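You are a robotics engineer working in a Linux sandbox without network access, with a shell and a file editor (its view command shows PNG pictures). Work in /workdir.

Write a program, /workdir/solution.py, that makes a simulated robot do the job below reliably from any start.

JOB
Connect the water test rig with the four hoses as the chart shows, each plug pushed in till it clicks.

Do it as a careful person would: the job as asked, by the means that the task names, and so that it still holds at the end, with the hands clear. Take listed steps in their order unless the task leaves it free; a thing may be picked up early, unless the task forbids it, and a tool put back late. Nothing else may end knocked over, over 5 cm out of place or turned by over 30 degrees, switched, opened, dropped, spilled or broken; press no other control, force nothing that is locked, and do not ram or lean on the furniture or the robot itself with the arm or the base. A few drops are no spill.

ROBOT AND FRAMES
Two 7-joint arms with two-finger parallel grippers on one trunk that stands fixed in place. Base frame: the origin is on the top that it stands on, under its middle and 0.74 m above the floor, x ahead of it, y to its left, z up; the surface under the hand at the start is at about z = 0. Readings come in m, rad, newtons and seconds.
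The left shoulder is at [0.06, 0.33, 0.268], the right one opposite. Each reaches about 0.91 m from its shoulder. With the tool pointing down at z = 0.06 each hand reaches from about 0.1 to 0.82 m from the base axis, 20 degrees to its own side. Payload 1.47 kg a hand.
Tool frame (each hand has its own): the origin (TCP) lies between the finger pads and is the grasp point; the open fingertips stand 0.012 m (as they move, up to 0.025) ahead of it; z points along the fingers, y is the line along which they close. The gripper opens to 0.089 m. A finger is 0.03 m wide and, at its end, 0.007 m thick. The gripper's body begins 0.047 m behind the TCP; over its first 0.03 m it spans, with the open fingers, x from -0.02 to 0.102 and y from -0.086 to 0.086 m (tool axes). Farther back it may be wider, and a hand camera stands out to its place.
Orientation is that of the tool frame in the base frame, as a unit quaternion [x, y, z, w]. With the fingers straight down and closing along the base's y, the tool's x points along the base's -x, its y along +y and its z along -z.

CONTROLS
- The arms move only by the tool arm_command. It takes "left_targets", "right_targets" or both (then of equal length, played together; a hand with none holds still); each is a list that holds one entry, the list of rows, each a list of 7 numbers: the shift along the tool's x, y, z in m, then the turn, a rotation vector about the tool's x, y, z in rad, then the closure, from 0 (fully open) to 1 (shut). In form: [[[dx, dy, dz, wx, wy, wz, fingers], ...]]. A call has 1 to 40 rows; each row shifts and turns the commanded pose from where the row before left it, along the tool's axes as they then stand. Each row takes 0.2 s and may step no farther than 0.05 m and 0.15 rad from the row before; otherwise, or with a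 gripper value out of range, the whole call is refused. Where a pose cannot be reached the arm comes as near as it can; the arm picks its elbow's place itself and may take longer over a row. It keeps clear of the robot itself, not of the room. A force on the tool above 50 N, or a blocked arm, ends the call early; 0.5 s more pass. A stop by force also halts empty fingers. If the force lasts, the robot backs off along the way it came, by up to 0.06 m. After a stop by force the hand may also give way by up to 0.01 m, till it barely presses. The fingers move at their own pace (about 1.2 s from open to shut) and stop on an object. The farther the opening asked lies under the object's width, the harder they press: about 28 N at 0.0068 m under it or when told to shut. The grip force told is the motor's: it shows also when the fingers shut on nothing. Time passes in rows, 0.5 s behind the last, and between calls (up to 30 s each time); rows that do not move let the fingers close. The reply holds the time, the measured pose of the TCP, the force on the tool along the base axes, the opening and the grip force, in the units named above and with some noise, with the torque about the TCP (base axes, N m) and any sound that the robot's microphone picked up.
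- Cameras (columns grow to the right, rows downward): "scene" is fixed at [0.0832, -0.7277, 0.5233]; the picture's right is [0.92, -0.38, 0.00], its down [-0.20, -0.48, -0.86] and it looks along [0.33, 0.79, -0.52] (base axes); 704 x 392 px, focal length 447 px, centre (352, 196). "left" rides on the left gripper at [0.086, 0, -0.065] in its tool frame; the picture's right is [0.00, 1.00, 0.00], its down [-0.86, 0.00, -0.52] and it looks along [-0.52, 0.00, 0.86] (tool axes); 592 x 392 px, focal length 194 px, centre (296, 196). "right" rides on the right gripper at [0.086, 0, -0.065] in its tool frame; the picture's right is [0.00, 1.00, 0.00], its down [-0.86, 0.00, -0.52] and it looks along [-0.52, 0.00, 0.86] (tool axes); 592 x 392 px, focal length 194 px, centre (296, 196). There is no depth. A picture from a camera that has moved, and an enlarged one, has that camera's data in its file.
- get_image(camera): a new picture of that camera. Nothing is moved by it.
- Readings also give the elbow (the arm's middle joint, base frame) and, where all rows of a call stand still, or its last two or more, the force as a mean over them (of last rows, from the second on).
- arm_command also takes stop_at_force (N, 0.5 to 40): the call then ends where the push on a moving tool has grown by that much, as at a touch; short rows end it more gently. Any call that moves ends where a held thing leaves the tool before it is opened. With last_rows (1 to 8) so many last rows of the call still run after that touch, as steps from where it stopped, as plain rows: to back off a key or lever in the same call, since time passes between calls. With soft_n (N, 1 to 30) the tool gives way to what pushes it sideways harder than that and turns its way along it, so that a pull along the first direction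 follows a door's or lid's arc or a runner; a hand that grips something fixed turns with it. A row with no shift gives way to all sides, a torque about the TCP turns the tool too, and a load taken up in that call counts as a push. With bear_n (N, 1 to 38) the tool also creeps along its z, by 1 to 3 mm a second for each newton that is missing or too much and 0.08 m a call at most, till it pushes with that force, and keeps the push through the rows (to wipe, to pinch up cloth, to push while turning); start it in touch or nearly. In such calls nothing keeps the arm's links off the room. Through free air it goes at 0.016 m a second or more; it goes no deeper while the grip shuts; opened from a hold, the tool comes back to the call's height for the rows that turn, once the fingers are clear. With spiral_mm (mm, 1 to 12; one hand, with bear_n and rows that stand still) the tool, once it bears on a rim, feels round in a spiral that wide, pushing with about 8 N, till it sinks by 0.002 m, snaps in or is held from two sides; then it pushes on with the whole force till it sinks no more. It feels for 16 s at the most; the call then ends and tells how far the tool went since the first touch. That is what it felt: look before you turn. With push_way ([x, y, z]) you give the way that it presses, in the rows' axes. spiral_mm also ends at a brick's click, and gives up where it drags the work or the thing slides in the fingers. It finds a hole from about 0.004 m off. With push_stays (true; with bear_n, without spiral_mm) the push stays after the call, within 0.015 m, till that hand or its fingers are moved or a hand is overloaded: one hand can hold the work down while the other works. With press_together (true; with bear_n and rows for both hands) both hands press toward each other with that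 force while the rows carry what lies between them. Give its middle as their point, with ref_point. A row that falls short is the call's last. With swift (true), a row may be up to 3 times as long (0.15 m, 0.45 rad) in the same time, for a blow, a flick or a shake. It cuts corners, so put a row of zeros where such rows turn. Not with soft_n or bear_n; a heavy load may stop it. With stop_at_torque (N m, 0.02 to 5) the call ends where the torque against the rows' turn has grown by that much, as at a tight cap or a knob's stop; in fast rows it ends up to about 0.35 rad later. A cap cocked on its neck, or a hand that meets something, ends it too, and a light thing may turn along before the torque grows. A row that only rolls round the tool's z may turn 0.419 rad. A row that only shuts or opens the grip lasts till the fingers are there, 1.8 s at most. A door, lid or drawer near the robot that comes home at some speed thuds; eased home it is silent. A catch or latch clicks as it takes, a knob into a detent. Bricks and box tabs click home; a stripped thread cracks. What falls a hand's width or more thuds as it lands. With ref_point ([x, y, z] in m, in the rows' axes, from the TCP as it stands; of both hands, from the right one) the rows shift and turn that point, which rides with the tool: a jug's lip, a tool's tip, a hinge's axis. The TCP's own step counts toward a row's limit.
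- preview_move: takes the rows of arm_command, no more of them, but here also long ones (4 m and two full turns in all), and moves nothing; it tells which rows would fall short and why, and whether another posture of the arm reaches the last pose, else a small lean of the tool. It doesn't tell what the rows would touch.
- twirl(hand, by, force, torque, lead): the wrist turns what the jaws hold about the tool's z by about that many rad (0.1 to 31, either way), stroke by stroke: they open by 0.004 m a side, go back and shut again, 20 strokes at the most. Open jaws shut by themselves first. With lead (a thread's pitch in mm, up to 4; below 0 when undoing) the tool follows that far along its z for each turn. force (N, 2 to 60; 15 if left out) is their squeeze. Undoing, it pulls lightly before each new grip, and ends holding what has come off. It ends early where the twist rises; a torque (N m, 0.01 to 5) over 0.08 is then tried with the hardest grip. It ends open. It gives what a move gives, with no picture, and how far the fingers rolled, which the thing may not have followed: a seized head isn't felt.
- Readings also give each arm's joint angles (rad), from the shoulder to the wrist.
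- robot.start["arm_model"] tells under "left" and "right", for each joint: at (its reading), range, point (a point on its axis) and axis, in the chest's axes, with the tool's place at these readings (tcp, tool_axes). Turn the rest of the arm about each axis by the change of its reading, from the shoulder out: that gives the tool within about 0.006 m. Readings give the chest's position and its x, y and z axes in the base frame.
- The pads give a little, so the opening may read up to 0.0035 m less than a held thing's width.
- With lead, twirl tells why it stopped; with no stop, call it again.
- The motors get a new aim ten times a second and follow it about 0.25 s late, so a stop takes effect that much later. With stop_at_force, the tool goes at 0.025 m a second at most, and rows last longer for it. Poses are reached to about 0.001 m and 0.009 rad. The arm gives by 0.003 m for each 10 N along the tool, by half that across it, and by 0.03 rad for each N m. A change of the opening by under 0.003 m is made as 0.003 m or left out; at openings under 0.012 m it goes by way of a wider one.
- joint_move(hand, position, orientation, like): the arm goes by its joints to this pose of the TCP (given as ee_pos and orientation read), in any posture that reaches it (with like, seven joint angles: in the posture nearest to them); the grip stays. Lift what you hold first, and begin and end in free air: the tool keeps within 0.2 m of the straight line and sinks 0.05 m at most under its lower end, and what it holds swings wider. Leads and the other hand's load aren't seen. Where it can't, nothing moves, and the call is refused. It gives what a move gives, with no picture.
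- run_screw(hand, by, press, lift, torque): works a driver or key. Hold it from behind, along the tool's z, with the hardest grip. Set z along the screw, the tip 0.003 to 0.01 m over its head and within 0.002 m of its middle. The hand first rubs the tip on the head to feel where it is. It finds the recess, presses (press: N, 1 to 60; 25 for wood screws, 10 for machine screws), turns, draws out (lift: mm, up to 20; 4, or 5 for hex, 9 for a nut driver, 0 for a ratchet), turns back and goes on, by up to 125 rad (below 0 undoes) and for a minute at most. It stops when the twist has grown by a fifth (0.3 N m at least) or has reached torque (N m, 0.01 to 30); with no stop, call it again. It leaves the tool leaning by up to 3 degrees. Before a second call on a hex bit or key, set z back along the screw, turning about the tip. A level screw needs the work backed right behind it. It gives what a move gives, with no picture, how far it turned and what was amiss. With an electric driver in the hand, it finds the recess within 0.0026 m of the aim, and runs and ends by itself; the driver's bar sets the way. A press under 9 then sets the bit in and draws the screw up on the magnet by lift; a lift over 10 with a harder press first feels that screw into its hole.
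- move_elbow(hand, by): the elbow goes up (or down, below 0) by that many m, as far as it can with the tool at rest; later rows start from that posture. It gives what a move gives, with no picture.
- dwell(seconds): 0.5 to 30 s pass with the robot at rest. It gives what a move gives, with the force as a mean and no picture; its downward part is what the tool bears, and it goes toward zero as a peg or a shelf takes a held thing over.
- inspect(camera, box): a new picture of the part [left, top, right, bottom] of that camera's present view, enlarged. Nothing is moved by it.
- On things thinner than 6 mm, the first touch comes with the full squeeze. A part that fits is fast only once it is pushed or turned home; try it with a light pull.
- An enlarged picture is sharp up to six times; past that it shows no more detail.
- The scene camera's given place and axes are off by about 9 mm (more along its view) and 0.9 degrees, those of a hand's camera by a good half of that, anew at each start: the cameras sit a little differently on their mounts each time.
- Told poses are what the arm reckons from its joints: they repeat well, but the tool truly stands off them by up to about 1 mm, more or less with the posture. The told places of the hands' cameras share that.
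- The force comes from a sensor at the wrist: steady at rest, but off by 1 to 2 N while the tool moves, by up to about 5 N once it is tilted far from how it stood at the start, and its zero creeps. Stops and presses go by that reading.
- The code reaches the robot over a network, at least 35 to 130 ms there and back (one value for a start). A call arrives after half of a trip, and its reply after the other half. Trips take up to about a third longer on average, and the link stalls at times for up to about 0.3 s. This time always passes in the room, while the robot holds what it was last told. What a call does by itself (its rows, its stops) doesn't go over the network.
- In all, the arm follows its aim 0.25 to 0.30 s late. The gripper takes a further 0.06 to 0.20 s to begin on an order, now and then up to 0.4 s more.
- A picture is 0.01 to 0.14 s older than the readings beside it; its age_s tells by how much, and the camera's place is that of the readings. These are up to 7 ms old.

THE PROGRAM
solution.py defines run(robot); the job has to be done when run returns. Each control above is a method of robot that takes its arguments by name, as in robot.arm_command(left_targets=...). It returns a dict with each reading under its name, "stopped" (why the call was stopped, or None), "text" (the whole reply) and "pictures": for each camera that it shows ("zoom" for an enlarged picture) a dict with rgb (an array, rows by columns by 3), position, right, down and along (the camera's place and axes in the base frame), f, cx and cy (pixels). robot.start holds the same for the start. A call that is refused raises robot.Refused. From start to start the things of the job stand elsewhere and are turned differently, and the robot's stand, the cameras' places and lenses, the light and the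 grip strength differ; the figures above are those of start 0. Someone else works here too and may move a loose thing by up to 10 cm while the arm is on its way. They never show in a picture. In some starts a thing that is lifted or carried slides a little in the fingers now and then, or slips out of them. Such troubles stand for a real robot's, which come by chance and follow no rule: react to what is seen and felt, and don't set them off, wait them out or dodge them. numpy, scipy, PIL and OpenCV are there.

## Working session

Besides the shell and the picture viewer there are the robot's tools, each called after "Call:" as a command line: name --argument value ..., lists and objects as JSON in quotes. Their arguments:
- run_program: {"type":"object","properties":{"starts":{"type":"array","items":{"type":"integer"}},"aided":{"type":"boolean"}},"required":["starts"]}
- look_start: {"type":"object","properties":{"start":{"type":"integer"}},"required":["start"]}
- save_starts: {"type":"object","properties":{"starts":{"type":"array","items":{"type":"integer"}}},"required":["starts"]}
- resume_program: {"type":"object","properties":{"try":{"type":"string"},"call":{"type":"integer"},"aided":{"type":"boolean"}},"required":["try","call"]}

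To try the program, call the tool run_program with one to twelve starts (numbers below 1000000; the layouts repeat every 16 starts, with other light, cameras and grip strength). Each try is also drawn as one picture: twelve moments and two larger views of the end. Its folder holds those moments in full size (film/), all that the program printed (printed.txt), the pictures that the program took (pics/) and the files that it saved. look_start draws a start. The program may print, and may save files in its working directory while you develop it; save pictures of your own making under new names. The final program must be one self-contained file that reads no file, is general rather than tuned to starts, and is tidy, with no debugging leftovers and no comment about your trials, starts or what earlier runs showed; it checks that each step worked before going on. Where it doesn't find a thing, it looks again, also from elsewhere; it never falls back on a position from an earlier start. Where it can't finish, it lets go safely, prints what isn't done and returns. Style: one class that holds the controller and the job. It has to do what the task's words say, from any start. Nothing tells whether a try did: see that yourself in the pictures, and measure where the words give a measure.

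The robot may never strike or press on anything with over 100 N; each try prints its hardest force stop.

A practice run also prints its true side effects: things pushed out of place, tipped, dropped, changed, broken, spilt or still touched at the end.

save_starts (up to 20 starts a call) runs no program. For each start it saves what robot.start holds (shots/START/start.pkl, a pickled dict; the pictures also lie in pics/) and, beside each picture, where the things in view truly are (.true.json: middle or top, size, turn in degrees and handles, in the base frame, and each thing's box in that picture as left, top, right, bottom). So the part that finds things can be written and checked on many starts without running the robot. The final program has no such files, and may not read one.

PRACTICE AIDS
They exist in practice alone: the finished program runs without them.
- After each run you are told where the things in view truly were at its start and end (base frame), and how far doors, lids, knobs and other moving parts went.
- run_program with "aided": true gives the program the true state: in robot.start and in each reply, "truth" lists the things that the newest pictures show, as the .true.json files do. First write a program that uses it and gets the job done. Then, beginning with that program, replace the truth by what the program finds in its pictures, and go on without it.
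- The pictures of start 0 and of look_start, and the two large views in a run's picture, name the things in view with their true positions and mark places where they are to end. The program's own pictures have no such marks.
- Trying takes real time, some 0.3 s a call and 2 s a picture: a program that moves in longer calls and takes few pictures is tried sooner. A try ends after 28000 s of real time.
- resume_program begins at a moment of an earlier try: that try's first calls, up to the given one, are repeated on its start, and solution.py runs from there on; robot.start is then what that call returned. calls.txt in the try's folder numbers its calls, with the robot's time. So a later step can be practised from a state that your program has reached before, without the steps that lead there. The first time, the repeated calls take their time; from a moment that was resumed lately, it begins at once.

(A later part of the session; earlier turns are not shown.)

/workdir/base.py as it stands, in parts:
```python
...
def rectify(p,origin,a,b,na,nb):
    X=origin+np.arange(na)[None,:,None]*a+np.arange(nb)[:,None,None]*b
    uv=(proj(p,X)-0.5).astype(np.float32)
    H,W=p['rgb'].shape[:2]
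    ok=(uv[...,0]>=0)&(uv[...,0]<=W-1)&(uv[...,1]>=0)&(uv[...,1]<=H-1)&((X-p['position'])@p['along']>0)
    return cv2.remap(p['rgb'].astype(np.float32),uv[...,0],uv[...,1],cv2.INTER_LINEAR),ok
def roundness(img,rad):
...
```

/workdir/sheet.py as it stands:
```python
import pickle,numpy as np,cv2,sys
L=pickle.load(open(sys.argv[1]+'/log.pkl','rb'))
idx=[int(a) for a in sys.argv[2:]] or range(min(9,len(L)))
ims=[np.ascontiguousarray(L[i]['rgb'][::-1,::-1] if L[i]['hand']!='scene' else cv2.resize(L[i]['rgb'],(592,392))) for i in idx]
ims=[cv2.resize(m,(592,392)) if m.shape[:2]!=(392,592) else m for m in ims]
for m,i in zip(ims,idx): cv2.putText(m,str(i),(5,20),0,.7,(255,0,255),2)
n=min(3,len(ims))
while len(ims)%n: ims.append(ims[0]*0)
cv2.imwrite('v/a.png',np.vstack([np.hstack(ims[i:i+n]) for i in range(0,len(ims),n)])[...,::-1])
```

```bash
cd /workdir && python3 sheet.py runs/005_start8 0 1 2 6 10 11; python3 -c "
from base import *
out=[]
for run in ['005_start8','005_start15']:
  L=pickle.load(open(f'runs/{run}/log.pkl','rb'))
  for ids in ([2],[3,4,5],[7,8,9]):
    M=None
    for i in ids:
        im,ok=rectify(L[i],np.array([0.37,0.55,0.1]),np.array([0,-.0007,0]),np.array([0,0,-.0007]),1450,160)
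        M=im*0 if M is None else M
        M[ok]=im[ok]
    s=roundness(M,15)
    pk=(s==ndimage.maximum_filter(s,31))&(s>0.3)
    print(run,ids,sorted([(int(x),int(y),round(float(s[y,x]),2)) for y,x in zip(*np.nonzero(pk))]))
    out.append(M)
cv2.imwrite('v/b.png',np.vstack(out)[...,::-1])
"

```

```text
005_start8 [2] [(140, 159, 0.39), (265, 119, 0.35), (287, 125, 0.46), (287, 153, 0.38), (306, 0, 0.34), (341, 99, 0.32), (384, 70, 0.38), (426, 124, 0.4), (439, 159, 0.38), (472, 159, 0.34), (516, 43, 0.39), (516, 71, 0.3), (523, 98, 0.34), (545, 44, 0.6), (569, 152, 0.52), (598, 92, 0.4), (631, 73, 0.35), (639, 92, 0.35), (657, 46, 0.58), (665, 92, 0.38), (672, 72, 0.34), (676, 151, 0.57), (734, 101, 0.32), (781, 91, 0.32), (794, 41, 0.31), (795, 66, 0.42), (811, 151, 0.53), (817, 41, 0.37), (820, 66, 0.45), (837, 91, 0.31), (918, 68, 0.48), (931, 32, 0.32), (954, 121, 0.32), (954, 151, 0.65), (961, 43, 0.42), (994, 90, 0.34), (997, 63, 0.59), (1080, 150, 0.64), (1110, 0, 0.31), (1148, 59, 0.3), (1169, 11, 0.5), (1197, 16, 0.35), (1209, 0, 0.35), (1210, 127, 0.32), (1233, 159, 0.3), (1237, 24, 0.42), (1257, 44, 0.34), (1279, 0, 0.33), (1328, 159, 0.37), (1367, 140, 0.39), (1431, 159, 0.69)]
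005_start8 [3, 4, 5] [(140, 154, 0.46), (286, 125, 0.42), (286, 154, 0.44), (382, 72, 0.32), (426, 125, 0.44), (438, 154, 0.46), (518, 44, 0.38), (545, 45, 0.58), (569, 153, 0.46), (656, 48, 0.5), (664, 124, 0.32), (676, 152, 0.49), (782, 91, 0.38), (811, 152, 0.5), (837, 91, 0.39), (927, 72, 0.34), (955, 152, 0.55), (966, 49, 0.39), (997, 63, 0.5), (1019, 72, 0.38), (1068, 122, 0.31), (1080, 151, 0.61), (1169, 11, 0.33), (1208, 0, 0.32), (1208, 125, 0.31), (1237, 24, 0.31), (1366, 138, 0.43), (1436, 159, 0.38)]
005_start8 [7, 8, 9] [(254, 159, 0.35), (273, 91, 0.3), (295, 93, 0.38), (296, 123, 0.77), (424, 57, 0.32), (435, 94, 0.41), (447, 122, 0.79), (474, 56, 0.32), (506, 55, 0.34), (525, 159, 0.3), (528, 106, 0.34), (540, 57, 0.49), (567, 73, 0.33), (578, 122, 0.86), (655, 48, 0.65), (673, 93, 0.39), (685, 122, 0.84), (795, 55, 0.38), (821, 121, 0.92), (825, 54, 0.39), (965, 52, 0.42), (965, 120, 0.84), (998, 59, 0.33), (1080, 91, 0.41), (1092, 120, 0.84), (1125, 63, 0.32), (1135, 159, 0.5), (1140, 84, 0.38), (1152, 28, 0.42), (1210, 130, 0.38)]
005_start15 [2] [(336, 0, 0.32), (444, 127, 0.48), (473, 127, 0.32), (486, 88, 0.73), (490, 0, 0.38), (506, 128, 0.33), (533, 45, 0.31), (550, 0, 0.34), (557, 111, 0.31), (585, 110, 0.43), (599, 65, 0.37), (599, 87, 0.68), (635, 44, 0.36), (661, 20, 0.37), (671, 0, 0.32), (692, 44, 0.33), (708, 14, 0.35), (715, 86, 0.73), (732, 107, 0.46), (735, 15, 0.41), (768, 110, 0.34), (797, 44, 0.32), (802, 27, 0.31), (814, 85, 0.77), (826, 124, 0.32), (841, 11, 0.69), (846, 123, 0.31), (894, 85, 0.78), (897, 23, 0.34), (900, 123, 0.32), (902, 43, 0.31), (946, 55, 0.41), (954, 83, 0.3), (977, 23, 0.44), (994, 84, 0.62), (1028, 159, 0.38), (1038, 105, 0.33), (1049, 159, 0.4), (1071, 11, 0.48), (1095, 121, 0.32), (1098, 83, 0.78), (1105,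 22, 0.33), (1144, 121, 0.34), (1181, 0, 0.34), (1189, 82, 0.73), (1218, 119, 0.43), (1222, 0, 0.35), (1273, 0, 0.43)]
005_start15 [3, 4, 5] [(442, 128, 0.48), (486, 88, 0.84), (491, 0, 0.39), (550, 0, 0.33), (557, 112, 0.37), (583, 109, 0.37), (600, 88, 0.8), (627, 30, 0.34), (708, 13, 0.33), (715, 87, 0.79), (733, 107, 0.34), (735, 15, 0.44), (797, 107, 0.31), (814, 86, 0.85), (841, 12, 0.61), (856, 125, 0.31), (894, 85, 0.87), (946, 54, 0.32), (980, 25, 0.4), (994, 84, 0.87), (1037, 106, 0.32), (1050, 159, 0.34), (1078, 14, 0.36), (1089, 123, 0.3), (1099, 83, 0.84), (1108, 24, 0.41), (1136, 122, 0.3), (1189, 82, 0.82), (1221, 120, 0.42), (1222, 0, 0.33), (1266, 75, 0.31), (1273, 0, 0.5)]
005_start15 [7, 8, 9] [(442, 133, 0.49), (447, 23, 0.31), (486, 92, 0.86), (556, 120, 0.36), (581, 68, 0.35), (583, 114, 0.36), (599, 91, 0.8), (609, 46, 0.33), (647, 44, 0.43), (698, 43, 0.41), (713, 91, 0.83), (723, 46, 0.33), (775, 111, 0.33), (811, 90, 0.84), (831, 38, 0.75), (883, 45, 0.31), (890, 90, 0.87), (904, 130, 0.32), (947, 104, 0.32), (971, 41, 0.42), (989, 89, 0.9), (1007, 159, 0.41), (1057, 159, 0.38), (1068, 41, 0.42), (1092, 89, 0.85), (1182, 88, 0.82), (1192, 25, 0.4), (1213, 127, 0.42)][ WARN:0@2.243] global loadsave.cpp:1063 imwrite_ Unsupported depth image for selected encoder is fallbacked to CV_8U.
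```

View /workdir/v/a.png

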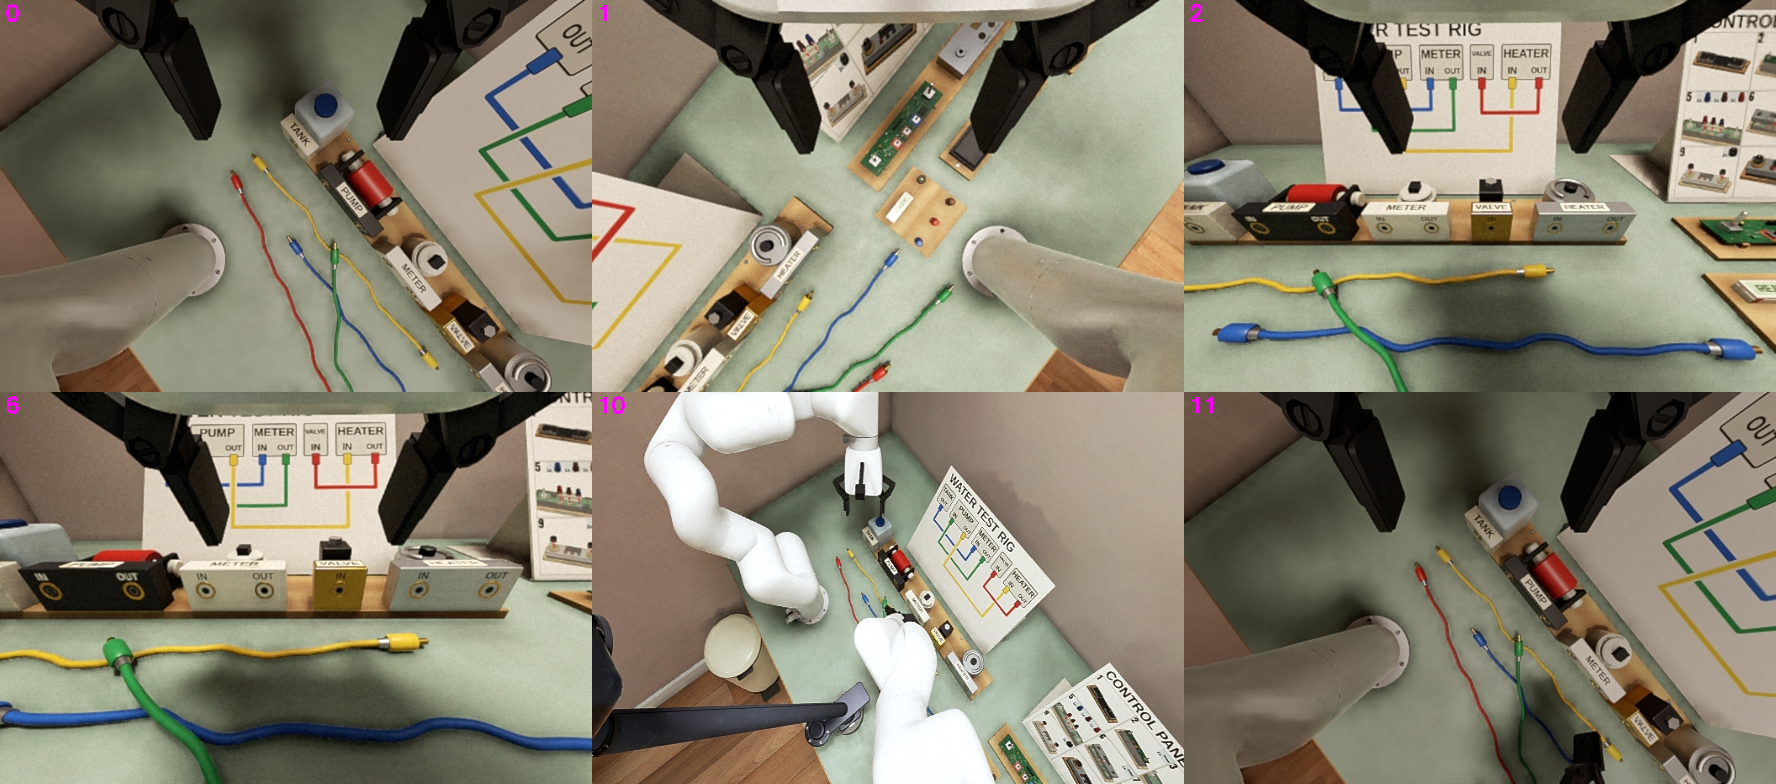

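View /workdir/v/b.png

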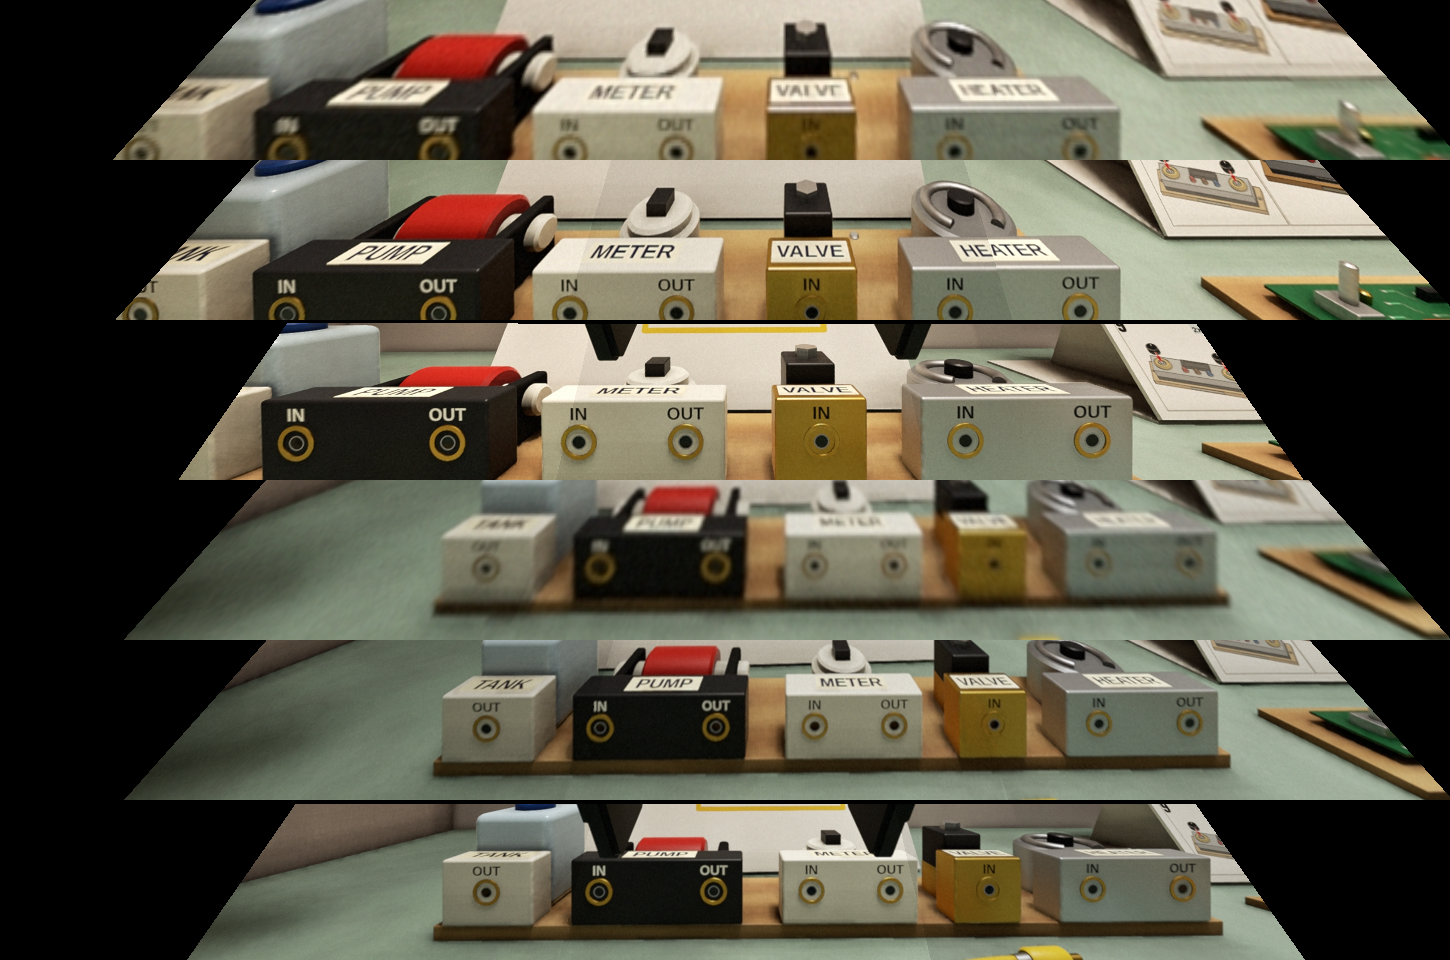

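```bash
cd /workdir && cat > core.py <<'EOF'
"""Connects the water test rig with four hoses as its chart shows."""
from collections import Counter
from itertools import combinations

import cv2
import numpy as np
from scipy import ndimage
from scipy.optimize import least_squares
from scipy.spatial.transform import Rotation

SIDE = {"left": 1.0, "right": -1.0}
OTHER = {"left": "right", "right": "left"}
HUES = {"red": (2.0, 16.0), "yellow": (43.0, 13.0), "green": (135.0, 35.0), "blue": (215.0, 28.0)}
X, Y, Z = np.eye(3)

SOCKETS = 8
SOCKET_HEIGHT = 0.042
RING_RADIUS = 0.0105


def tool_axes(yaw=0.0, pitch=0.0, roll=0.0):
    """Tool orientation: fingers down, camera looking toward yaw; pitch leans the fingers that way."""
    return Rotation.from_euler("ZXY", [yaw, roll, -pitch]).as_matrix() @ np.diag([-1.0, 1.0, -1.0])


def unit(v):
    return v / np.linalg.norm(v, axis=-1, keepdims=True)


def turn_between(a, b):
    return Rotation.from_matrix(a.T @ b).as_rotvec()


class View:
    """A picture with its camera's place, corrected by a calibration (shift and turn in camera axes)."""

    def __init__(self, picture, correction):
        self.rgb = picture["rgb"]
        self.f = picture["f"]
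        self.centre = np.array([picture["cx"], picture["cy"]]) - 0.5
        self.told_position = np.array(picture["position"], float)
        self.told_axes = np.array([picture["right"], picture["down"], picture["along"]], float).T
        self.correct(correction)

    def correct(self, correction):
        self.position = self.told_position + self.told_axes @ correction[:3]
        self.axes = self.told_axes @ Rotation.from_rotvec(correction[3:]).as_matrix()

    def project(self, points):
        local = (np.asarray(points) - self.position) @ self.axes
        return self.centre + self.f * local[..., :2] / np.maximum(local[..., 2:], 1e-4)

    def ray(self, pixels):
        flat = (np.asarray(pixels, float) - self.centre) / self.f
        return unit(flat @ self.axes[:, :2].T + self.axes[:, 2])

    def inside(self, pixels):
        return np.all((pixels >= 0) & (pixels <= np.array(self.rgb.shape[1::-1]) - 1), axis=-1)

    def sample(self, points):
        """Colours at a grid of points, and which of them are in the picture."""
        pixels = self.project(points).astype(np.float32)
        return cv2.remap(self.rgb, pixels[..., 0], pixels[..., 1], cv2.INTER_LINEAR), self.inside(pixels)


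def grid(origin, row_step, column_step, rows, columns):
    return origin + np.arange(rows)[:, None, None] * row_step + np.arange(columns)[None, :, None] * column_step


def mosaic(views, points):
    image = np.zeros(points.shape, np.uint8)
    seen = np.zeros(points.shape[:2], bool)
    for view in views:
        colours, inside = view.sample(points)
        image[inside] = colours[inside]
        seen |= inside
    return image, seen


def colour_masks(rgb):
    hue, saturation, value = cv2.split(cv2.cvtColor(rgb.astype(np.float32) / 255, cv2.COLOR_RGB2HSV))
    strong = (saturation > 0.45) & (value > 0.07)
    return {name: strong & (np.abs((hue - middle + 180) % 360 - 180) < width) for name, (middle, width) in HUES.items()}


def roundness(rgb, seen, radius):
    """For each pixel, the share of the contrast in a disc round it that lies in concentric rings."""
    log = np.log(rgb.astype(np.float32) + 12)
    image = np.dstack([log.mean(2), 2 * (log[..., 0] - log[..., 2])])
    span = np.arange(-int(radius), int(radius) + 1)
    ring = np.floor(np.hypot(*np.meshgrid(span, span)) / radius * 14)
    disc = (ring < 14).astype(np.float32)
    mean = cv2.filter2D(image, -1, disc / disc.sum())
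    total = (cv2.filter2D(image * image, -1, disc / disc.sum()) - mean * mean).sum(2)
    between = np.zeros_like(total)
    for index in np.unique(ring[ring < 14]):
        kernel = (ring == index).astype(np.float32)
        between += kernel.sum() / disc.sum() * ((cv2.filter2D(image, -1, kernel / kernel.sum()) - mean) ** 2).sum(2)
    whole = cv2.erode(seen.astype(np.uint8), disc.astype(np.uint8), borderValue=0)
    return between / (total + 0.004) * whole


def socket_row(views):
    """Rough places of the sockets in pictures from one standpoint: round marks that stand in one line."""
    eye, step, marks = views[0].position, 0.0007, []
    for ahead in np.arange(0.28, 0.52, 0.02):
        points = grid(np.array([ahead, eye[1] + 0.42, SOCKET_HEIGHT + 0.032]), -step * Z, -step * Y, 92, 1200)
        score = roundness(*mosaic(views, points), 1.1 * RING_RADIUS / step)
        for row, column in np.argwhere((score == ndimage.maximum_filter(score, 31)) & (score > 0.6)):
            way = points[row, column] - eye
            marks.append((score[row, column], eye + way * (SOCKET_HEIGHT - eye[2]) / way[2]))
    places = []
    for _, place in sorted(marks, key=lambda mark: -mark[0]):
        if all(np.linalg.norm(place - known) > 0.02 for known in places):
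            places.append(place)
    best = []
    for a, b in combinations(places, 2):
        across = np.cross(unit(b - a), Z)
        line = [place for place in places if abs((place - a) @ across) < 0.004]
        if abs(across[0]) > 0.9 and len(line) > len(best):
            best = line
    return best if len(best) >= 4 else []


def socket_pixel(view, place, inward, reach):
    """The pixel of the middle of the socket that lies within reach of a place, or None."""
    step, along = 0.00025, np.cross(inward, Z)
    half = int((reach + 1.1 * RING_RADIUS) / step)
    points = grid(place + half * step * (Z - along), -step * Z, step * along, 2 * half + 1, 2 * half + 1)
    score = roundness(*view.sample(points), 1.1 * RING_RADIUS / step)
    row, column = np.unravel_index(np.argmax(score), score.shape)
    near = score[row - 1:row + 2, column - 1:column + 2]
    if score[row, column] < 0.6 or near.min() <= 0:
        return None
    down, right = (0.5 * (s[0] - s[2]) / (s[0] - 2 * s[1] + s[2]) for s in (near[:, 1], near[1]))
    return view.project(points[row, column] + step * (right * along - down * Z))


def chart_order(view):
    """The colours of the chart's eight terminals from left to right, or None."""
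    step = 0.001
    rgb, seen = view.sample(grid(np.array([0.58, view.position[1] + 0.5, 0.3]), -step * Z, -step * Y, 280, 1000))
    masks = colour_masks(rgb)
    labels = sum((index + 1) * mask.astype(int) for index, mask in enumerate(masks.values())) * seen
    columns, votes = np.arange(labels.shape[1]), Counter()
    for slope in np.linspace(-0.12, 0.12, 9):
        for row in range(labels.shape[0]):
            line = labels[np.clip(row + slope * (columns - 500), 0, labels.shape[0] - 1).astype(int), columns]
            runs = np.split(line, np.flatnonzero(np.diff(line)) + 1)
            order = tuple(run[0] for run in runs if run[0] and 3 <= len(run) <= 22)
            for first in range(len(order) - SOCKETS + 1):
                if sorted(order[first:first + SOCKETS]) == [1, 1, 2, 2, 3, 3, 4, 4]:
                    votes[order[first:first + SOCKETS]] += 1
    if not votes or votes.most_common(1)[0][1] < 40:
        return None
    print('votes', votes.most_common(3))  #D
    return [list(masks)[index - 1] for index in votes.most_common(1)[0][0]]


class Arm:
    """One arm's kinematics, and what the program knows of its hand."""

    def __init__(self, name, start):
        model, chest = start["arm_model"][name], np.array(start["chest position"])
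        self.name, self.side = name, SIDE[name]
        self.zero, self.limits = np.array(model["at"]), np.array(model["range"])
        self.points, self.directions = np.array(model["point"]) + chest, unit(np.array(model["axis"]))
        self.tcp, self.tool = np.array(model["tcp"]) + chest, np.array(model["tool_axes"]).T
        self.shoulder = self.points[0]
        self.aim = None
        self.closure = 0.0
        self.correction = np.zeros(6)
        self.sockets = None

    def forward(self, joints):
        axes, shift, points, directions = np.eye(3), np.zeros(3), [], []
        turns = Rotation.from_rotvec(self.directions * (joints - self.zero)[:, None]).as_matrix()
        for point, direction, turn in zip(self.points, self.directions, turns):
            points.append(axes @ point + shift)
            directions.append(axes @ direction)
            shift, axes = shift + axes @ (point - turn @ point), axes @ turn
        return axes @ self.tcp + shift, axes @ self.tool, np.array(points), np.array(directions)

    def posture(self, position, axes, twist=0.0):
        """Joint angles for a pose with the elbow up and the upper arm's twist given, or None."""
        bearing = np.arctan2(*(position - self.shoulder)[1::-1])
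        lead = self.side * (np.arctan2(-axes[1, 0], -axes[0, 0]) - bearing)
        joints = np.array([-self.side * bearing - twist, 0.0, twist, 2.4, 0.0, 0.8, (lead + 0.6) % (2 * np.pi) - 0.6 - np.pi])
        for _ in range(40):
            tcp, tool, points, directions = self.forward(joints)
            error = np.r_[position - tcp, tool @ turn_between(tool, axes), twist - joints[2]]
            if np.abs(error).max() < 5e-4:
                return joints
            jacobian = np.vstack([np.cross(directions, tcp - points).T, directions.T, np.eye(7)[2]])
            step = np.linalg.solve(jacobian.T @ jacobian + 1e-5 * np.eye(7), jacobian.T @ error)
            joints = joints + step * min(1.0, 0.4 / np.abs(step).max())
        return None


class Failed(Exception):
    """A step did not work."""


class HoseJob:
    def __init__(self, robot):
        self.robot = robot
        self.state = robot.start
        self.arms = {name: Arm(name, robot.start) for name in SIDE}
        for arm in self.arms.values():
            arm.aim = self.pose(arm)
        self.chart = None
        self.sockets = None
        self.inward = X
        self.log = []  #D

    # ---- controller

    def reading(self, arm, name):
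        return np.array(self.state[f"{arm.name}_{name}"], float)

    def pose(self, arm):
        return self.reading(arm, "ee_pos"), Rotation.from_quat(self.reading(arm, "orientation")).as_matrix()

    def move(self, arm, *poses, step=0.04, turn=0.14, rest=0, **options):
        """Goes straight from pose to pose, then rests for some rows. Returns why it was stopped, or None."""
        position, axes = arm.aim
        rows = []
        for goal, goal_axes in poses:
            shift, rotation = np.asarray(goal) - position, turn_between(axes, goal_axes)
            count = int(max(np.linalg.norm(shift) / step, np.linalg.norm(rotation) / turn)) + 1
            for _ in range(count):
                rows.append(np.r_[axes.T @ shift / count, rotation / count, arm.closure].tolist())
                axes = axes @ Rotation.from_rotvec(rotation / count).as_matrix()
            position = position + shift
        rows += [[0.0] * 6 + [float(arm.closure)]] * rest
        arm.aim = position, axes
        for first in range(0, len(rows), 40):
            self.state = self.robot.arm_command(**{f"{arm.name}_targets": [rows[first:first + 40]]}, **options)
            self.trace(arm, f'move {len(rows)} {options}')  #D
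            if self.state["stopped"]:
                arm.aim = self.pose(arm)
                break
        return self.state["stopped"]

    def swing(self, arm, position, axes):
        """Goes by the joints to a pose in free air, which leaves the elbow up."""
        like = arm.posture(position, axes)
        self.state = self.robot.joint_move(hand=arm.name, position=position.tolist(), like=like.tolist(),
                                           orientation=Rotation.from_matrix(axes).as_quat().tolist())
        self.trace(arm, 'swing')  #D
        arm.aim = self.pose(arm)

    def open_to(self, arm, gap):
        arm.closure = float(np.clip(1 - gap / 0.0888, 0, 1))
        self.move(arm, rest=1)

    def park(self, arm):
        self.swing(arm, np.array([0.30, arm.side * 0.31, 0.26]), tool_axes(arm.side * 0.5, -0.5))

    def look(self, arm):
        picture = self.robot.get_image(camera=arm.name)["pictures"][arm.name]
        self.keep(arm, picture)  #D
        return View(picture, arm.correction)

    def zoom(self, arm, view, pixel, times):
        """An enlarged picture round a pixel of the hand's present view."""
        whole = np.array(view.rgb.shape[1::-1])
        size = np.ceil(whole / times)
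        corner = np.clip(np.round(pixel - size / 2), 0, whole - size)
        picture = self.robot.inspect(camera=arm.name, box=[int(v) for v in (*corner, *(corner + size))])["pictures"]["zoom"]
        self.keep(arm, picture)  #D
        return View(picture, arm.correction)

    def keep(self, arm, picture):  #D
        import inspect  #D
        self.log.append(dict(picture, rgb=cv2.imencode('.png', picture['rgb'], [16, 1])[1], hand=arm.name, pose=self.pose(arm), corr=arm.correction.copy(), tag=inspect.stack(0)[2].function, gap=self.reading(arm, 'finger_gap'), truth=self.state.get('truth')))  #D
        print('    pic', len(self.log) - 1, self.log[-1]['tag'], picture['f'])  #D

    def trace(self, arm, what):  #D
        s, h = self.state, arm.name  #D
        extra = [l for l in s['text'].split('\n') if not l.startswith(('clock', 'left_', 'right_', 'chest', 'left joints', 'right joints'))]  #D
        print('   ', s['clock'], h[0], what, s[h + '_ee_pos'], 'F', s[h + '_contact_force'], 'gap', s[h + '_finger_gap'], s[h + '_gripper_force'], 'J', s[h + '_joint angles'][2:7:1], 'Ey', s[h + '_elbow'][1], extra or '')  #D

    # ---- the rig and its chart

    def read_chart(self, arm):
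        for y in (0.0, 0.1, -0.1, 0.05):
            self.move(arm, (np.array([0.30, y, 0.33]), tool_axes(0, 0.55)), rest=1)
            view = self.look(arm)
            self.chart = chart_order(self.zoom(arm, view, view.centre, 1.5)) or chart_order(view)
            if self.chart:
                return
        raise Failed("the chart could not be read")

    def find_sockets(self, arm):
        found = []
        for y, z in ((0.08, 0.17), (-0.06, 0.17), (0.15, 0.19), (-0.13, 0.19), (0.0, 0.15)):
            self.move(arm, (np.array([0.26, y, z]), tool_axes(0, 0.45)), rest=1)
            view = self.look(arm)
            row = view.project([0.37, y, SOCKET_HEIGHT])[1]
            for place in socket_row([self.zoom(arm, view, np.array([column, row]), 2.6) for column in (0, 296, 592)]):
                if all(np.linalg.norm(place - known) > 0.025 for known in found):
                    found.append(place)
            if len(found) == SOCKETS:
                self.sockets = np.array(sorted(found, key=lambda place: -place[1]))
                return
            if len(found) > SOCKETS:
                found = []
        raise Failed("the rig's eight sockets were not found")

    def calibrate(self, arm):
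        """Finds how the hand's camera sits, and where this arm reckons the sockets to be, from several views."""
        front, sights = self.sockets[:, 0].mean(), []
        for back, y, z, yaw, pitch, roll in ((0.09, 0.00, 0.15, 0.0, 0.45, 0.0), (0.06, -0.04, 0.11, 0.0, 0.2, -0.45),
                                             (0.07, 0.02, 0.10, -0.55, 0.2, 0.0), (0.07, 0.10, 0.10, 0.75, 0.15, 0.0),
                                             (0.03, 0.14, 0.12, 0.0, 0.0, 0.25)):
            axes = tool_axes(arm.side * yaw, pitch, arm.side * roll)
            self.move(arm, (np.array([front - back, arm.side * y + self.sockets[:, 1].mean(), z]), axes), rest=2)
            view = self.look(arm)
            pixels = view.project(self.sockets)
            facing = unit(self.sockets - view.position) @ self.inward
            for index in np.flatnonzero(view.inside(pixels) & (facing > 0.42)):
                close = self.zoom(arm, view, pixels[index], 6)
                pixel = socket_pixel(close, self.sockets[index], self.inward, 0.02)
                if pixel is not None:
                    sights.append((close, index, pixel))
        if len(sights) < 12:
            raise Failed(f"the {arm.name} camera saw too few sockets")

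        def misses(values):
            places, result = values[6:].reshape(-1, 3), []
            for view, index, pixel in sights:
                view.correct(values[:6])
                result.append((view.project(places[index]) - pixel) * np.linalg.norm(places[index] - view.position) / view.f)
            return np.r_[np.ravel(result) / 0.0003, values[:3] / 0.004, values[3:6] / 0.008, (places - self.sockets).ravel() / 0.03]

        fit = least_squares(misses, np.r_[arm.correction, self.sockets.ravel()], loss="soft_l1", f_scale=2.0, x_scale=0.001)
        arm.correction, arm.sockets = fit.x[:6], fit.x[6:].reshape(-1, 3)
        print(arm.name, 'sights', len(sights), 'rms mm', 0.3 * np.sqrt(np.mean(fit.fun[:2 * len(sights)] ** 2)), 'corr', np.round(arm.correction * 1000, 2), 'sd', np.round(1000 * np.sqrt(np.diag(np.linalg.inv(fit.jac.T @ fit.jac)))[:6], 2), np.bincount([s[1] for s in sights]))  #D
        print(np.round(arm.sockets.T * 1000, 1))  #D
EOF
cat > tail.py <<'EOF'

def run(robot):
    import pickle
    np.set_printoptions(precision=4,suppress=True,linewidth=170)
    job=HoseJob(robot)
    try:
        test(job,robot)
    finally:
        pickle.dump(job.log,open('log.pkl','wb'))
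        pickle.dump(dict(chart=job.chart,sockets=job.sockets,inward=job.inward,arms={n:(a.correction,a.sockets) for n,a in job.arms.items()}),open('job.pkl','wb'))
EOF
cat > t1.py <<'EOF'
def test(job,robot):
    L,R=job.arms['left'],job.arms['right']
    job.park(L); job.park(R)
    job.read_chart(R); print(job.chart)
    job.find_sockets(R); print(job.sockets.T)
    job.calibrate(R)
    job.move(R,(np.array([0.3,-0.2,0.2]),tool_axes(0,0)))
    job.park(R)
    job.move(L,(np.array([0.3,0.1,0.2]),tool_axes(0,0)))
    job.calibrate(L)
EOF
cat > sheet.py <<'EOF'
import pickle,numpy as np,cv2,sys
L=pickle.load(open(sys.argv[1]+'/log.pkl','rb'))
idx=[int(a) for a in sys.argv[2:]] or range(min(9,len(L)))
ims=[np.ascontiguousarray(cv2.imdecode(L[i]['rgb'],1)[::-1,::-1]) for i in idx]
ims=[cv2.resize(m,(592,392)) if m.shape[:2]!=(392,592) else m for m in ims]
for m,i in zip(ims,idx): cv2.putText(m,str(i),(5,20),0,.7,(255,0,255),2)
n=min(3,len(ims)) if len(ims)!=4 else 2
while len(ims)%n: ims.append(ims[0]*0)
cv2.imwrite('v/a.png',np.vstack([np.hstack(ims[i:i+n]) for i in range(0,len(ims),n)])[...,::-1])
EOF
cat core.py t1.py tail.py > solution.py
```

```text
(no output)
```

Call:
run_program --starts '[0,8]' --aided true

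```text
start 0: the program ran to its end; ended at 53 s after 93 calls; force stops 0; side effects: none; picture: runs/006_start0/film.png
truly, at the start (base frame, m): blue hose middle [0.28, 0.11, 0.004]; blue hose plug middle [0.279, 0.334, 0.008], turned -175.0 degrees; blue hose plug middle [0.255, -0.113, 0.008], turned -9.0 degrees; green hose middle [0.174, -0.066, 0.004]; green hose plug middle [0.174, 0.158, 0.008], turned -179.0 degrees; green hose plug middle [0.173, -0.291, 0.008], turned 179.0 degrees; yellow hose middle [0.31, -0.027, 0.004]; yellow hose plug middle [0.323, 0.197, 0.008], turned 180.0 degrees; yellow hose plug middle [0.295, -0.251, 0.008], turned 10.0 degrees; red hose middle [0.239, -0.05, 0.004]; red hose plug middle [0.241, 0.175, 0.008], turned -8.0 degrees; red hose plug middle [0.238, -0.275, 0.008], turned 13.0 degrees; hose chart middle [0.6, -0.044, 0.133], turned -85.0 degrees
truly, at the end (base frame, m): blue hose middle [0.28, 0.11, 0.004]; blue hose plug middle [0.279, 0.334, 0.008], turned -175.0 degrees; blue hose plug middle [0.255, -0.113, 0.008], turned -9.0 degrees; green hose middle [0.174, -0.066, 0.004]; green hose plug middle [0.174, 0.158, 0.008], turned -179.0 degrees; green hose plug middle [0.173, -0.291, 0.008], turned 179.0 degrees; yellow hose middle [0.31, -0.027, 0.004]; yellow hose plug middle [0.323, 0.197, 0.008], turned 180.0 degrees; yellow hose plug middle [0.295, -0.251, 0.008], turned 10.0 degrees; red hose middle [0.239, -0.05, 0.004]; red hose plug middle [0.241, 0.175, 0.008], turned -8.0 degrees; red hose plug middle [0.238, -0.275, 0.008], turned 13.0 degrees; blue button middle [0.243, -0.37, 0.019], turned -90.0 degrees; display module middle [0.307, -0.397, 0.015], turned -90.0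 degrees; red button middle [0.243, -0.415, 0.019], turned -90.0 degrees; panel key rack middle [0.271, -0.415, 0.004], turned -90.0 degrees
  376.9  376.7  376.6  376.5  376.4  376.4  376.5]
 [ 270.8  187.3  101.    26.7  -33.4 -109.6 -189.7 -260. ]
 [  38.3   38.    38.1   38.    38.1   38.2   38.    37.9]]
    32.6 r move 3 {} [0.3002, -0.1993, 0.2005] F [-0.1, -0.5, 0.2] gap 0.0888 0.1 J [0.412, 2.704, 0.298, 1.155, -2.916] Ey -0.316 
    34.0 r swing [0.2997, -0.3099, 0.2601] F [-1.3, -0.5, -0.8] gap 0.0888 0.0 J [-0.023, 2.344, 0.178, 1.679, -2.766] Ey -0.3249 
    35.8 l move 6 {} [0.2991, 0.1004, 0.1995] F [-0.4, 0.0, -0.2] gap 0.0888 0.1 J [0.482, 2.536, 0.25, 1.072, -2.59] Ey 0.3299 
    37.6 l move 6 {} [0.2932, -0.0035, 0.1502] F [-0.3, 0.6, 0.3] gap 0.0888 0.0 J [1.107, 2.608, -0.021, 0.539, -2.002] Ey 0.2851 
    pic 41 calibrate 194.2
    pic 42 calibrate 1153.4
    pic 43 calibrate 1153.4
    pic 44 calibrate 1153.4
    pic 45 calibrate 1153.4
    pic 46 calibrate 1153.4
    pic 47 calibrate 1153.4
    pic 48 calibrate 1153.4
    pic 49 calibrate 1153.4
    41.3 l move 6 {} [0.3229, -0.0435, 0.1095] F [0.2, 0.2, 0.1] gap 0.0888 0.0 J [0.661, 2.62, 0.778, 0.054, -2.81] Ey 0.285 
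    pic 50 calibrate 194.2
    pic 51 calibrate 1153.4
    pic 52 calibrate 1153.4
    pic 53 calibrate 1153.4
    pic 54 calibrate 1153.4
    pic 55 calibrate 1153.4
    pic 56 calibrate 1153.4
    44.8 l move 8 {} [0.3134, 0.017, 0.0996] F [-0.1, 0.2, 0.1] gap 0.0888 0.0 J [0.663, 2.63, 0.002, 0.428, -2.768] Ey 0.297 
    pic 57 calibrate 194.2
    pic 58 calibrate 1153.4
    pic 59 calibrate 1153.4
    pic 60 calibrate 1153.4
    pic 61 calibrate 1153.4
    pic 62 calibrate 1153.4
    pic 63 calibrate 1153.4
    49.1 l move 12 {} [0.3132, 0.0973, 0.0997] F [-0.3, 0.2, 0.1] gap 0.0888 0.2 J [0.82, 2.665, 0.084, 0.677, -1.639] Ey 0.2932 
    pic 64 calibrate 194.2
    pic 65 calibrate 1153.4
    pic 66 calibrate 1153.4
    pic 67 calibrate 1153.4
    pic 68 calibrate 1153.4
    pic 69 calibrate 1153.4
    52.5 l move 8 {} [0.3527, 0.1366, 0.1201] F [-0.5, 0.6, -0.2] gap 0.0888 0.1 J [0.658, 2.482, -0.134, 0.935, -2.384] Ey 0.298 
    pic 70 calibrate 194.2
    pic 71 calibrate 1153.4
    pic 72 calibrate 1153.4
    pic 73 calibrate 1153.4
    pic 74 calibrate 1153.4
    pic 75 calibrate 1153.4
left sights 21 rms mm 0.08353258466523637 corr [-0.34  2.02  0.6  -2.09 -9.22  2.57] sd [0.38 0.48 0.33 1.91 1.9  1.06] [0 0 5 4 5 3 2 2]
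[[ 388.5  387.1  375.4  375.6  375.4  375.   373.6  372.5]
 [ 268.9  183.3  100.7   27.1  -32.7 -108.5 -186.9 -254.9]
 [  42.    42.    39.5   39.1   38.8   38.8   39.4   39.8]]

start 8: the program ran to its end; ended at 67 s after 93 calls; force stops 0; side effects: none; picture: runs/006_start8/film.png
truly, at the start (base frame, m): blue hose middle [0.215, 0.009, 0.004]; blue hose plug middle [0.221, 0.233, 0.008], turned -176.0 degrees; blue hose plug middle [0.21, -0.216, 0.008], turned 4.0 degrees; green hose middle [0.157, -0.012, 0.005]; green hose plug middle [0.266, 0.18, 0.013], turned 152.0 degrees; green hose plug middle [0.097, -0.226, 0.007], turned 172.0 degrees; yellow hose middle [0.273, 0.165, 0.004]; yellow hose plug middle [0.261, 0.389, 0.008], turned -175.0 degrees; yellow hose plug middle [0.285, -0.06, 0.008], turned 13.0 degrees; red hose middle [0.156, 0.171, 0.004]; red hose plug middle [0.208, 0.389, 0.008], turned -25.0 degrees; red hose plug middle [0.103, -0.047, 0.008], turned -9.0 degrees; hose chart middle [0.539, 0.081, 0.133], turned -90.0 degrees
truly, at the end (base frame, m): blue hose middle [0.215, 0.009, 0.004]; blue hose plug middle [0.221, 0.233, 0.008], turned -176.0 degrees; blue hose plug middle [0.21, -0.216, 0.008], turned 4.0 degrees; green hose middle [0.157, -0.012, 0.005]; green hose plug middle [0.266, 0.18, 0.013], turned 152.0 degrees; green hose plug middle [0.097, -0.226, 0.007], turned 172.0 degrees; yellow hose middle [0.273, 0.165, 0.004]; yellow hose plug middle [0.261, 0.389, 0.008], turned -175.0 degrees; yellow hose plug middle [0.285, -0.06, 0.008], turned 13.0 degrees; red hose middle [0.156, 0.171, 0.004]; red hose plug middle [0.208, 0.389, 0.008], turned -25.0 degrees; red hose plug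 middle [0.103, -0.047, 0.008], turned -9.0 degrees; display module middle [0.257, -0.297, 0.015], turned -90.0 degrees; buzzer middle [0.257, -0.36, 0.014], turned -90.0 degrees; circuit board middle [0.341, -0.41, 0.034], turned -90.0 degrees; red button middle [0.193, -0.315, 0.019], turned -90.0 degrees
5 3 3]
[[ 322.3  321.4  322.9  323.9  324.   324.   323.8  323.7]
 [ 368.2  284.3  200.5  127.3   67.5   -8.3  -88.1 -157.5]
 [  39.1   40.    39.2   38.6   38.7   38.9   39.4   39.8]]
    39.8 r move 5 {} [0.2998, -0.2006, 0.2] F [-0.1, -0.1, 0.1] gap 0.089 0.0 J [2.311, 2.656, -0.721, 1.424, -1.962] Ey -0.572 
    43.3 r swing [0.3001, -0.31, 0.2602] F [-0.1, 0.0, 0.2] gap 0.089 0.0 J [-0.026, 2.342, 0.178, 1.681, -2.772] Ey -0.326 
    45.2 l move 6 {} [0.2995, 0.1005, 0.201] F [0.4, -0.3, 0.1] gap 0.089 0.1 J [0.469, 2.539, 0.25, 1.07, -2.594] Ey 0.3309 
    47.3 l move 6 {} [0.2317, 0.093, 0.1507] F [-0.2, -0.8, 0.4] gap 0.089 0.1 J [0.848, 2.944, 0.349, 0.721, -2.232] Ey 0.3911 
    pic 41 calibrate 194.2
    pic 42 calibrate 1153.4
    pic 43 calibrate 1153.4
    pic 44 calibrate 1153.4
    pic 45 calibrate 1153.4
    pic 46 calibrate 1153.4
    pic 47 calibrate 1153.4
    pic 48 calibrate 1153.4
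    pic 49 calibrate 1153.4
    51.7 l move 6 {} [0.2609, 0.0532, 0.1108] F [-0.4, -0.3, 0.1] gap 0.089 0.0 J [0.169, 2.988, 0.935, 0.108, -2.899] Ey 0.3801 
    pic 50 calibrate 194.2
    pic 51 calibrate 1153.4
    pic 52 calibrate 1153.4
    pic 53 calibrate 1153.4
    pic 54 calibrate 1153.4
    pic 55 calibrate 1153.4
    pic 56 calibrate 1153.4
    56.0 l move 8 {} [0.2515, 0.113, 0.1012] F [0.0, -0.4, 0.1] gap 0.089 0.1 J [0.295, 3.004, 0.194, 0.503, -2.934] Ey 0.388 
    pic 57 calibrate 194.2
    pic 58 calibrate 1153.4
    pic 59 calibrate 1153.4
    pic 60 calibrate 1153.4
    pic 61 calibrate 1153.4
    pic 62 calibrate 1153.4
    pic 63 calibrate 1153.4
    61.2 l move 12 {} [0.2516, 0.1927, 0.1004] F [0.2, -0.6, -0.1] gap 0.089 0.0 J [0.553, 3.021, 0.312, 0.81, -1.883] Ey 0.354 
    pic 64 calibrate 194.2
    pic 65 calibrate 1153.4
    pic 66 calibrate 1153.4
    pic 67 calibrate 1153.4
    pic 68 calibrate 1153.4
    pic 69 calibrate 1153.4
    65.2 l move 8 {} [0.2913, 0.233, 0.1204] F [0.5, -0.5, 0.2] gap 0.089 0.0 J [0.363, 2.843, -0.037, 0.941, -2.597] Ey 0.3362 
    pic 70 calibrate 194.2
    pic 71 calibrate 1153.4
    pic 72 calibrate 1153.4
    pic 73 calibrate 1153.4
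    pic 74 calibrate 1153.4
    pic 75 calibrate 1153.4
left sights 26 rms mm 0.07205531866800098 corr [ 0.78 -5.59  4.05 -1.65  4.81 -4.62] sd [0.28 0.42 0.3  1.77 1.21 0.98] [3 3 4 4 5 3 2 2]
[[ 324.8  324.5  324.1  324.1  323.9  323.7  319.9  320.4]
 [ 371.3  287.2  201.1  127.4   67.6   -8.3  -84.4 -153.6]
 [  37.2   37.3   37.6   37.5   37.5   37.6   40.    39.6]]
```

```bash
cd /workdir && for r in 006_start0 006_start8; do grep -v "pic " runs/$r/printed.txt | head -21 | cut -c1-330; done; python3 sheet.py runs/006_start0 1 41 42 43 44 47
```

```text
    2.5 l swing [0.3002, 0.3099, 0.2594] F [0.3, -0.1, -0.4] gap 0.0888 0.1 J [-0.03, 2.346, 0.18, 1.676, -2.766] Ey 0.3259 
    4.5 r swing [0.3, -0.3102, 0.2597] F [-1.3, -0.6, -0.9] gap 0.0888 0.0 J [-0.03, 2.344, 0.178, 1.679, -2.765] Ey -0.3259 
    7.9 r move 10 {} [0.2992, -0.0005, 0.3299] F [-0.5, -0.6, 0.3] gap 0.0888 0.1 J [0.843, 2.327, 0.148, 0.997, -2.318] Ey -0.3081 
votes [((np.int64(4), np.int64(3), np.int64(2), np.int64(4), np.int64(3), np.int64(1), np.int64(2), np.int64(1)), 293), ((np.int64(3), np.int64(2), np.int64(4), np.int64(4), np.int64(3), np.int64(1), np.int64(2), np.int64(1)), 7), ((np.int64(3), np.int64(4), np.int64(2), np.int64(4), np.int64(3), np.int64(1), np.int64(2), np.int
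['blue', 'green', 'yellow', 'blue', 'green', 'red', 'yellow', 'red']
    10.0 r move 6 {} [0.2591, 0.0795, 0.1701] F [-0.6, -0.7, 0.4] gap 0.0888 0.1 J [1.456, 2.361, 0.169, 0.698, -2.023] Ey -0.2459 
[[ 0.3885  0.3871  0.3855  0.3847  0.3834  0.3818  0.3805  0.3797]
 [ 0.2689  0.1833  0.097   0.0223 -0.0374 -0.1126 -0.1916 -0.2611]
 [ 0.042   0.042   0.042   0.042   0.042   0.042   0.042   0.042 ]]
    15.7 r move 5 {} [0.2928, -0.0032, 0.1497] F [-0.1, -0.6, 0.4] gap 0.0888 0.0 J [1.185, 2.627, 0.201, 0.543, -2.171] Ey -0.275 
    19.1 r move 6 {} [0.3231, 0.037, 0.1099] F [-1.3, -1.1, 0.2] gap 0.0888 0.0 J [0.74, 2.621, 0.881, 0.075, -2.909] Ey -0.2861 
    22.6 r move 8 {} [0.3134, -0.0241, 0.1006] F [-0.1, -0.1, 0.5] gap 0.0888 0.0 J [0.771, 2.651, 0.096, 0.424, -2.848] Ey -0.2959 
    26.9 r move 12 {} [0.3136, -0.1038, 0.1001] F [0.2, 0.0, 0.0] gap 0.0888 0.0 J [0.974, 2.683, 0.244, 0.682, -1.773] Ey -0.2773 
    30.3 r move 8 {} [0.3533, -0.1434, 0.1197] F [0.3, 0.0, 0.0] gap 0.0888 0.0 J [0.817, 2.505, -0.08, 0.916, -2.442] Ey -0.2891 
right sights 27 rms mm 0.06032137619520422 corr [ 2.97 -7.04 -4.19  4.8   3.49 -8.53] sd [0.28 0.42 0.29 1.67 1.24 0.99] [2 2 3 5 4 5 3 3]
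[[ 376.7  376.9  376.7  376.6  376.5  376.4  376.4  376.5]
 [ 270.8  187.3  101.    26.7  -33.4 -109.6 -189.7 -260. ]
 [  38.3   38.    38.1   38.    38.1   38.2   38.    37.9]]
    32.6 r move 3 {} [0.3002, -0.1993, 0.2005] F [-0.1, -0.5, 0.2] gap 0.0888 0.1 J [0.412, 2.704, 0.298, 1.155, -2.916] Ey -0.316 
    34.0 r swing [0.2997, -0.3099, 0.2601] F [-1.3, -0.5, -0.8] gap 0.0888 0.0 J [-0.023, 2.344, 0.178, 1.679, -2.766] Ey -0.3249 
    35.8 l move 6 {} [0.2991, 0.1004, 0.1995] F [-0.4, 0.0, -0.2] gap 0.0888 0.1 J [0.482, 2.536, 0.25, 1.072, -2.59] Ey 0.3299 
    6.8 l swing [0.2997, 0.3094, 0.26] F [0.2, 0.3, -0.4] gap 0.089 0.0 J [-0.038, 2.346, 0.175, 1.676, -2.756] Ey 0.3271 
    8.6 r swing [0.2992, -0.3101, 0.2594] F [0.1, -0.1, 0.4] gap 0.089 0.0 J [-0.035, 2.346, 0.178, 1.679, -2.77] Ey -0.327 
    11.2 r move 10 {} [0.3003, 0.0007, 0.3288] F [0.6, 0.1, -0.6] gap 0.089 0.0 J [0.853, 2.32, 0.138, 1.0, -2.304] Ey -0.3059 
votes [((np.int64(4), np.int64(3), np.int64(2), np.int64(4), np.int64(3), np.int64(1), np.int64(2), np.int64(1)), 374), ((np.int64(3), np.int64(4), np.int64(2), np.int64(4), np.int64(3), np.int64(1), np.int64(2), np.int64(1)), 3), ((np.int64(3), np.int64(2), np.int64(4), np.int64(4), np.int64(3), np.int64(1), np.int64(2), np.int
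['blue', 'green', 'yellow', 'blue', 'green', 'red', 'yellow', 'red']
    13.6 r move 6 {} [0.2605, 0.0789, 0.1684] F [0.0, -0.3, -0.8] gap 0.089 0.0 J [1.464, 2.361, 0.159, 0.695, -2.016] Ey -0.2448 
[[ 0.3212  0.3215  0.3215  0.3215  0.3222  0.3222  0.3222  0.3222]
 [ 0.3547  0.2745  0.1919  0.1206  0.0621 -0.0122 -0.091  -0.1603]
 [ 0.042   0.042   0.042   0.042   0.042   0.042   0.042   0.042 ]]
    18.6 r move 3 {} [0.2331, 0.0914, 0.1479] F [0.1, -0.2, -1.0] gap 0.089 0.1 J [1.571, 2.356, 0.176, 0.679, -1.944] Ey -0.238 
    23.0 r move 6 {} [0.2625, 0.1315, 0.1076] F [-0.1, -0.1, -0.9] gap 0.089 0.1 J [2.435, 2.471, 0.62, 0.072, -2.412] Ey -0.2319 
    27.3 r move 8 {} [0.2532, 0.0717, 0.0982] F [-0.4, 0.4, -0.4] gap 0.089 0.0 J [2.084, 2.461, -0.082, 0.478, -2.452] Ey -0.2611 
    32.4 r move 12 {} [0.2532, -0.009, 0.0988] F [0.4, 0.4, -0.3] gap 0.089 0.1 J [1.988, 2.512, -0.412, 0.784, -0.99] Ey -0.3191 
    36.2 r move 8 {} [0.2926, -0.0482, 0.1194] F [0.2, -0.1, 0.6] gap 0.089 0.1 J [1.747, 2.375, -0.339, 1.04, -1.934] Ey -0.318 
right sights 27 rms mm 0.10666088290248323 corr [ 3.4   0.93 -1.78  8.03  8.41  0.9 ] sd [0.28 0.43 0.3  1.7  1.23 0.97] [2 2 3 5 4 5 3 3]
[[ 322.3  321.4  322.9  323.9  324.   324.   323.8  323.7]
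 [ 368.2  284.3  200.5  127.3   67.5   -8.3  -88.1 -157.5]
 [  39.1   40.    39.2   38.6   38.7   38.9   39.4   39.8]]
    39.8 r move 5 {} [0.2998, -0.2006, 0.2] F [-0.1, -0.1, 0.1] gap 0.089 0.0 J [2.311, 2.656, -0.721, 1.424, -1.962] Ey -0.572 
    43.3 r swing [0.3001, -0.31, 0.2602] F [-0.1, 0.0, 0.2] gap 0.089 0.0 J [-0.026, 2.342, 0.178, 1.681, -2.772] Ey -0.326 
    45.2 l move 6 {} [0.2995, 0.1005, 0.201] F [0.4, -0.3, 0.1] gap 0.089 0.1 J [0.469, 2.539, 0.25, 1.07, -2.594] Ey 0.3309 
```

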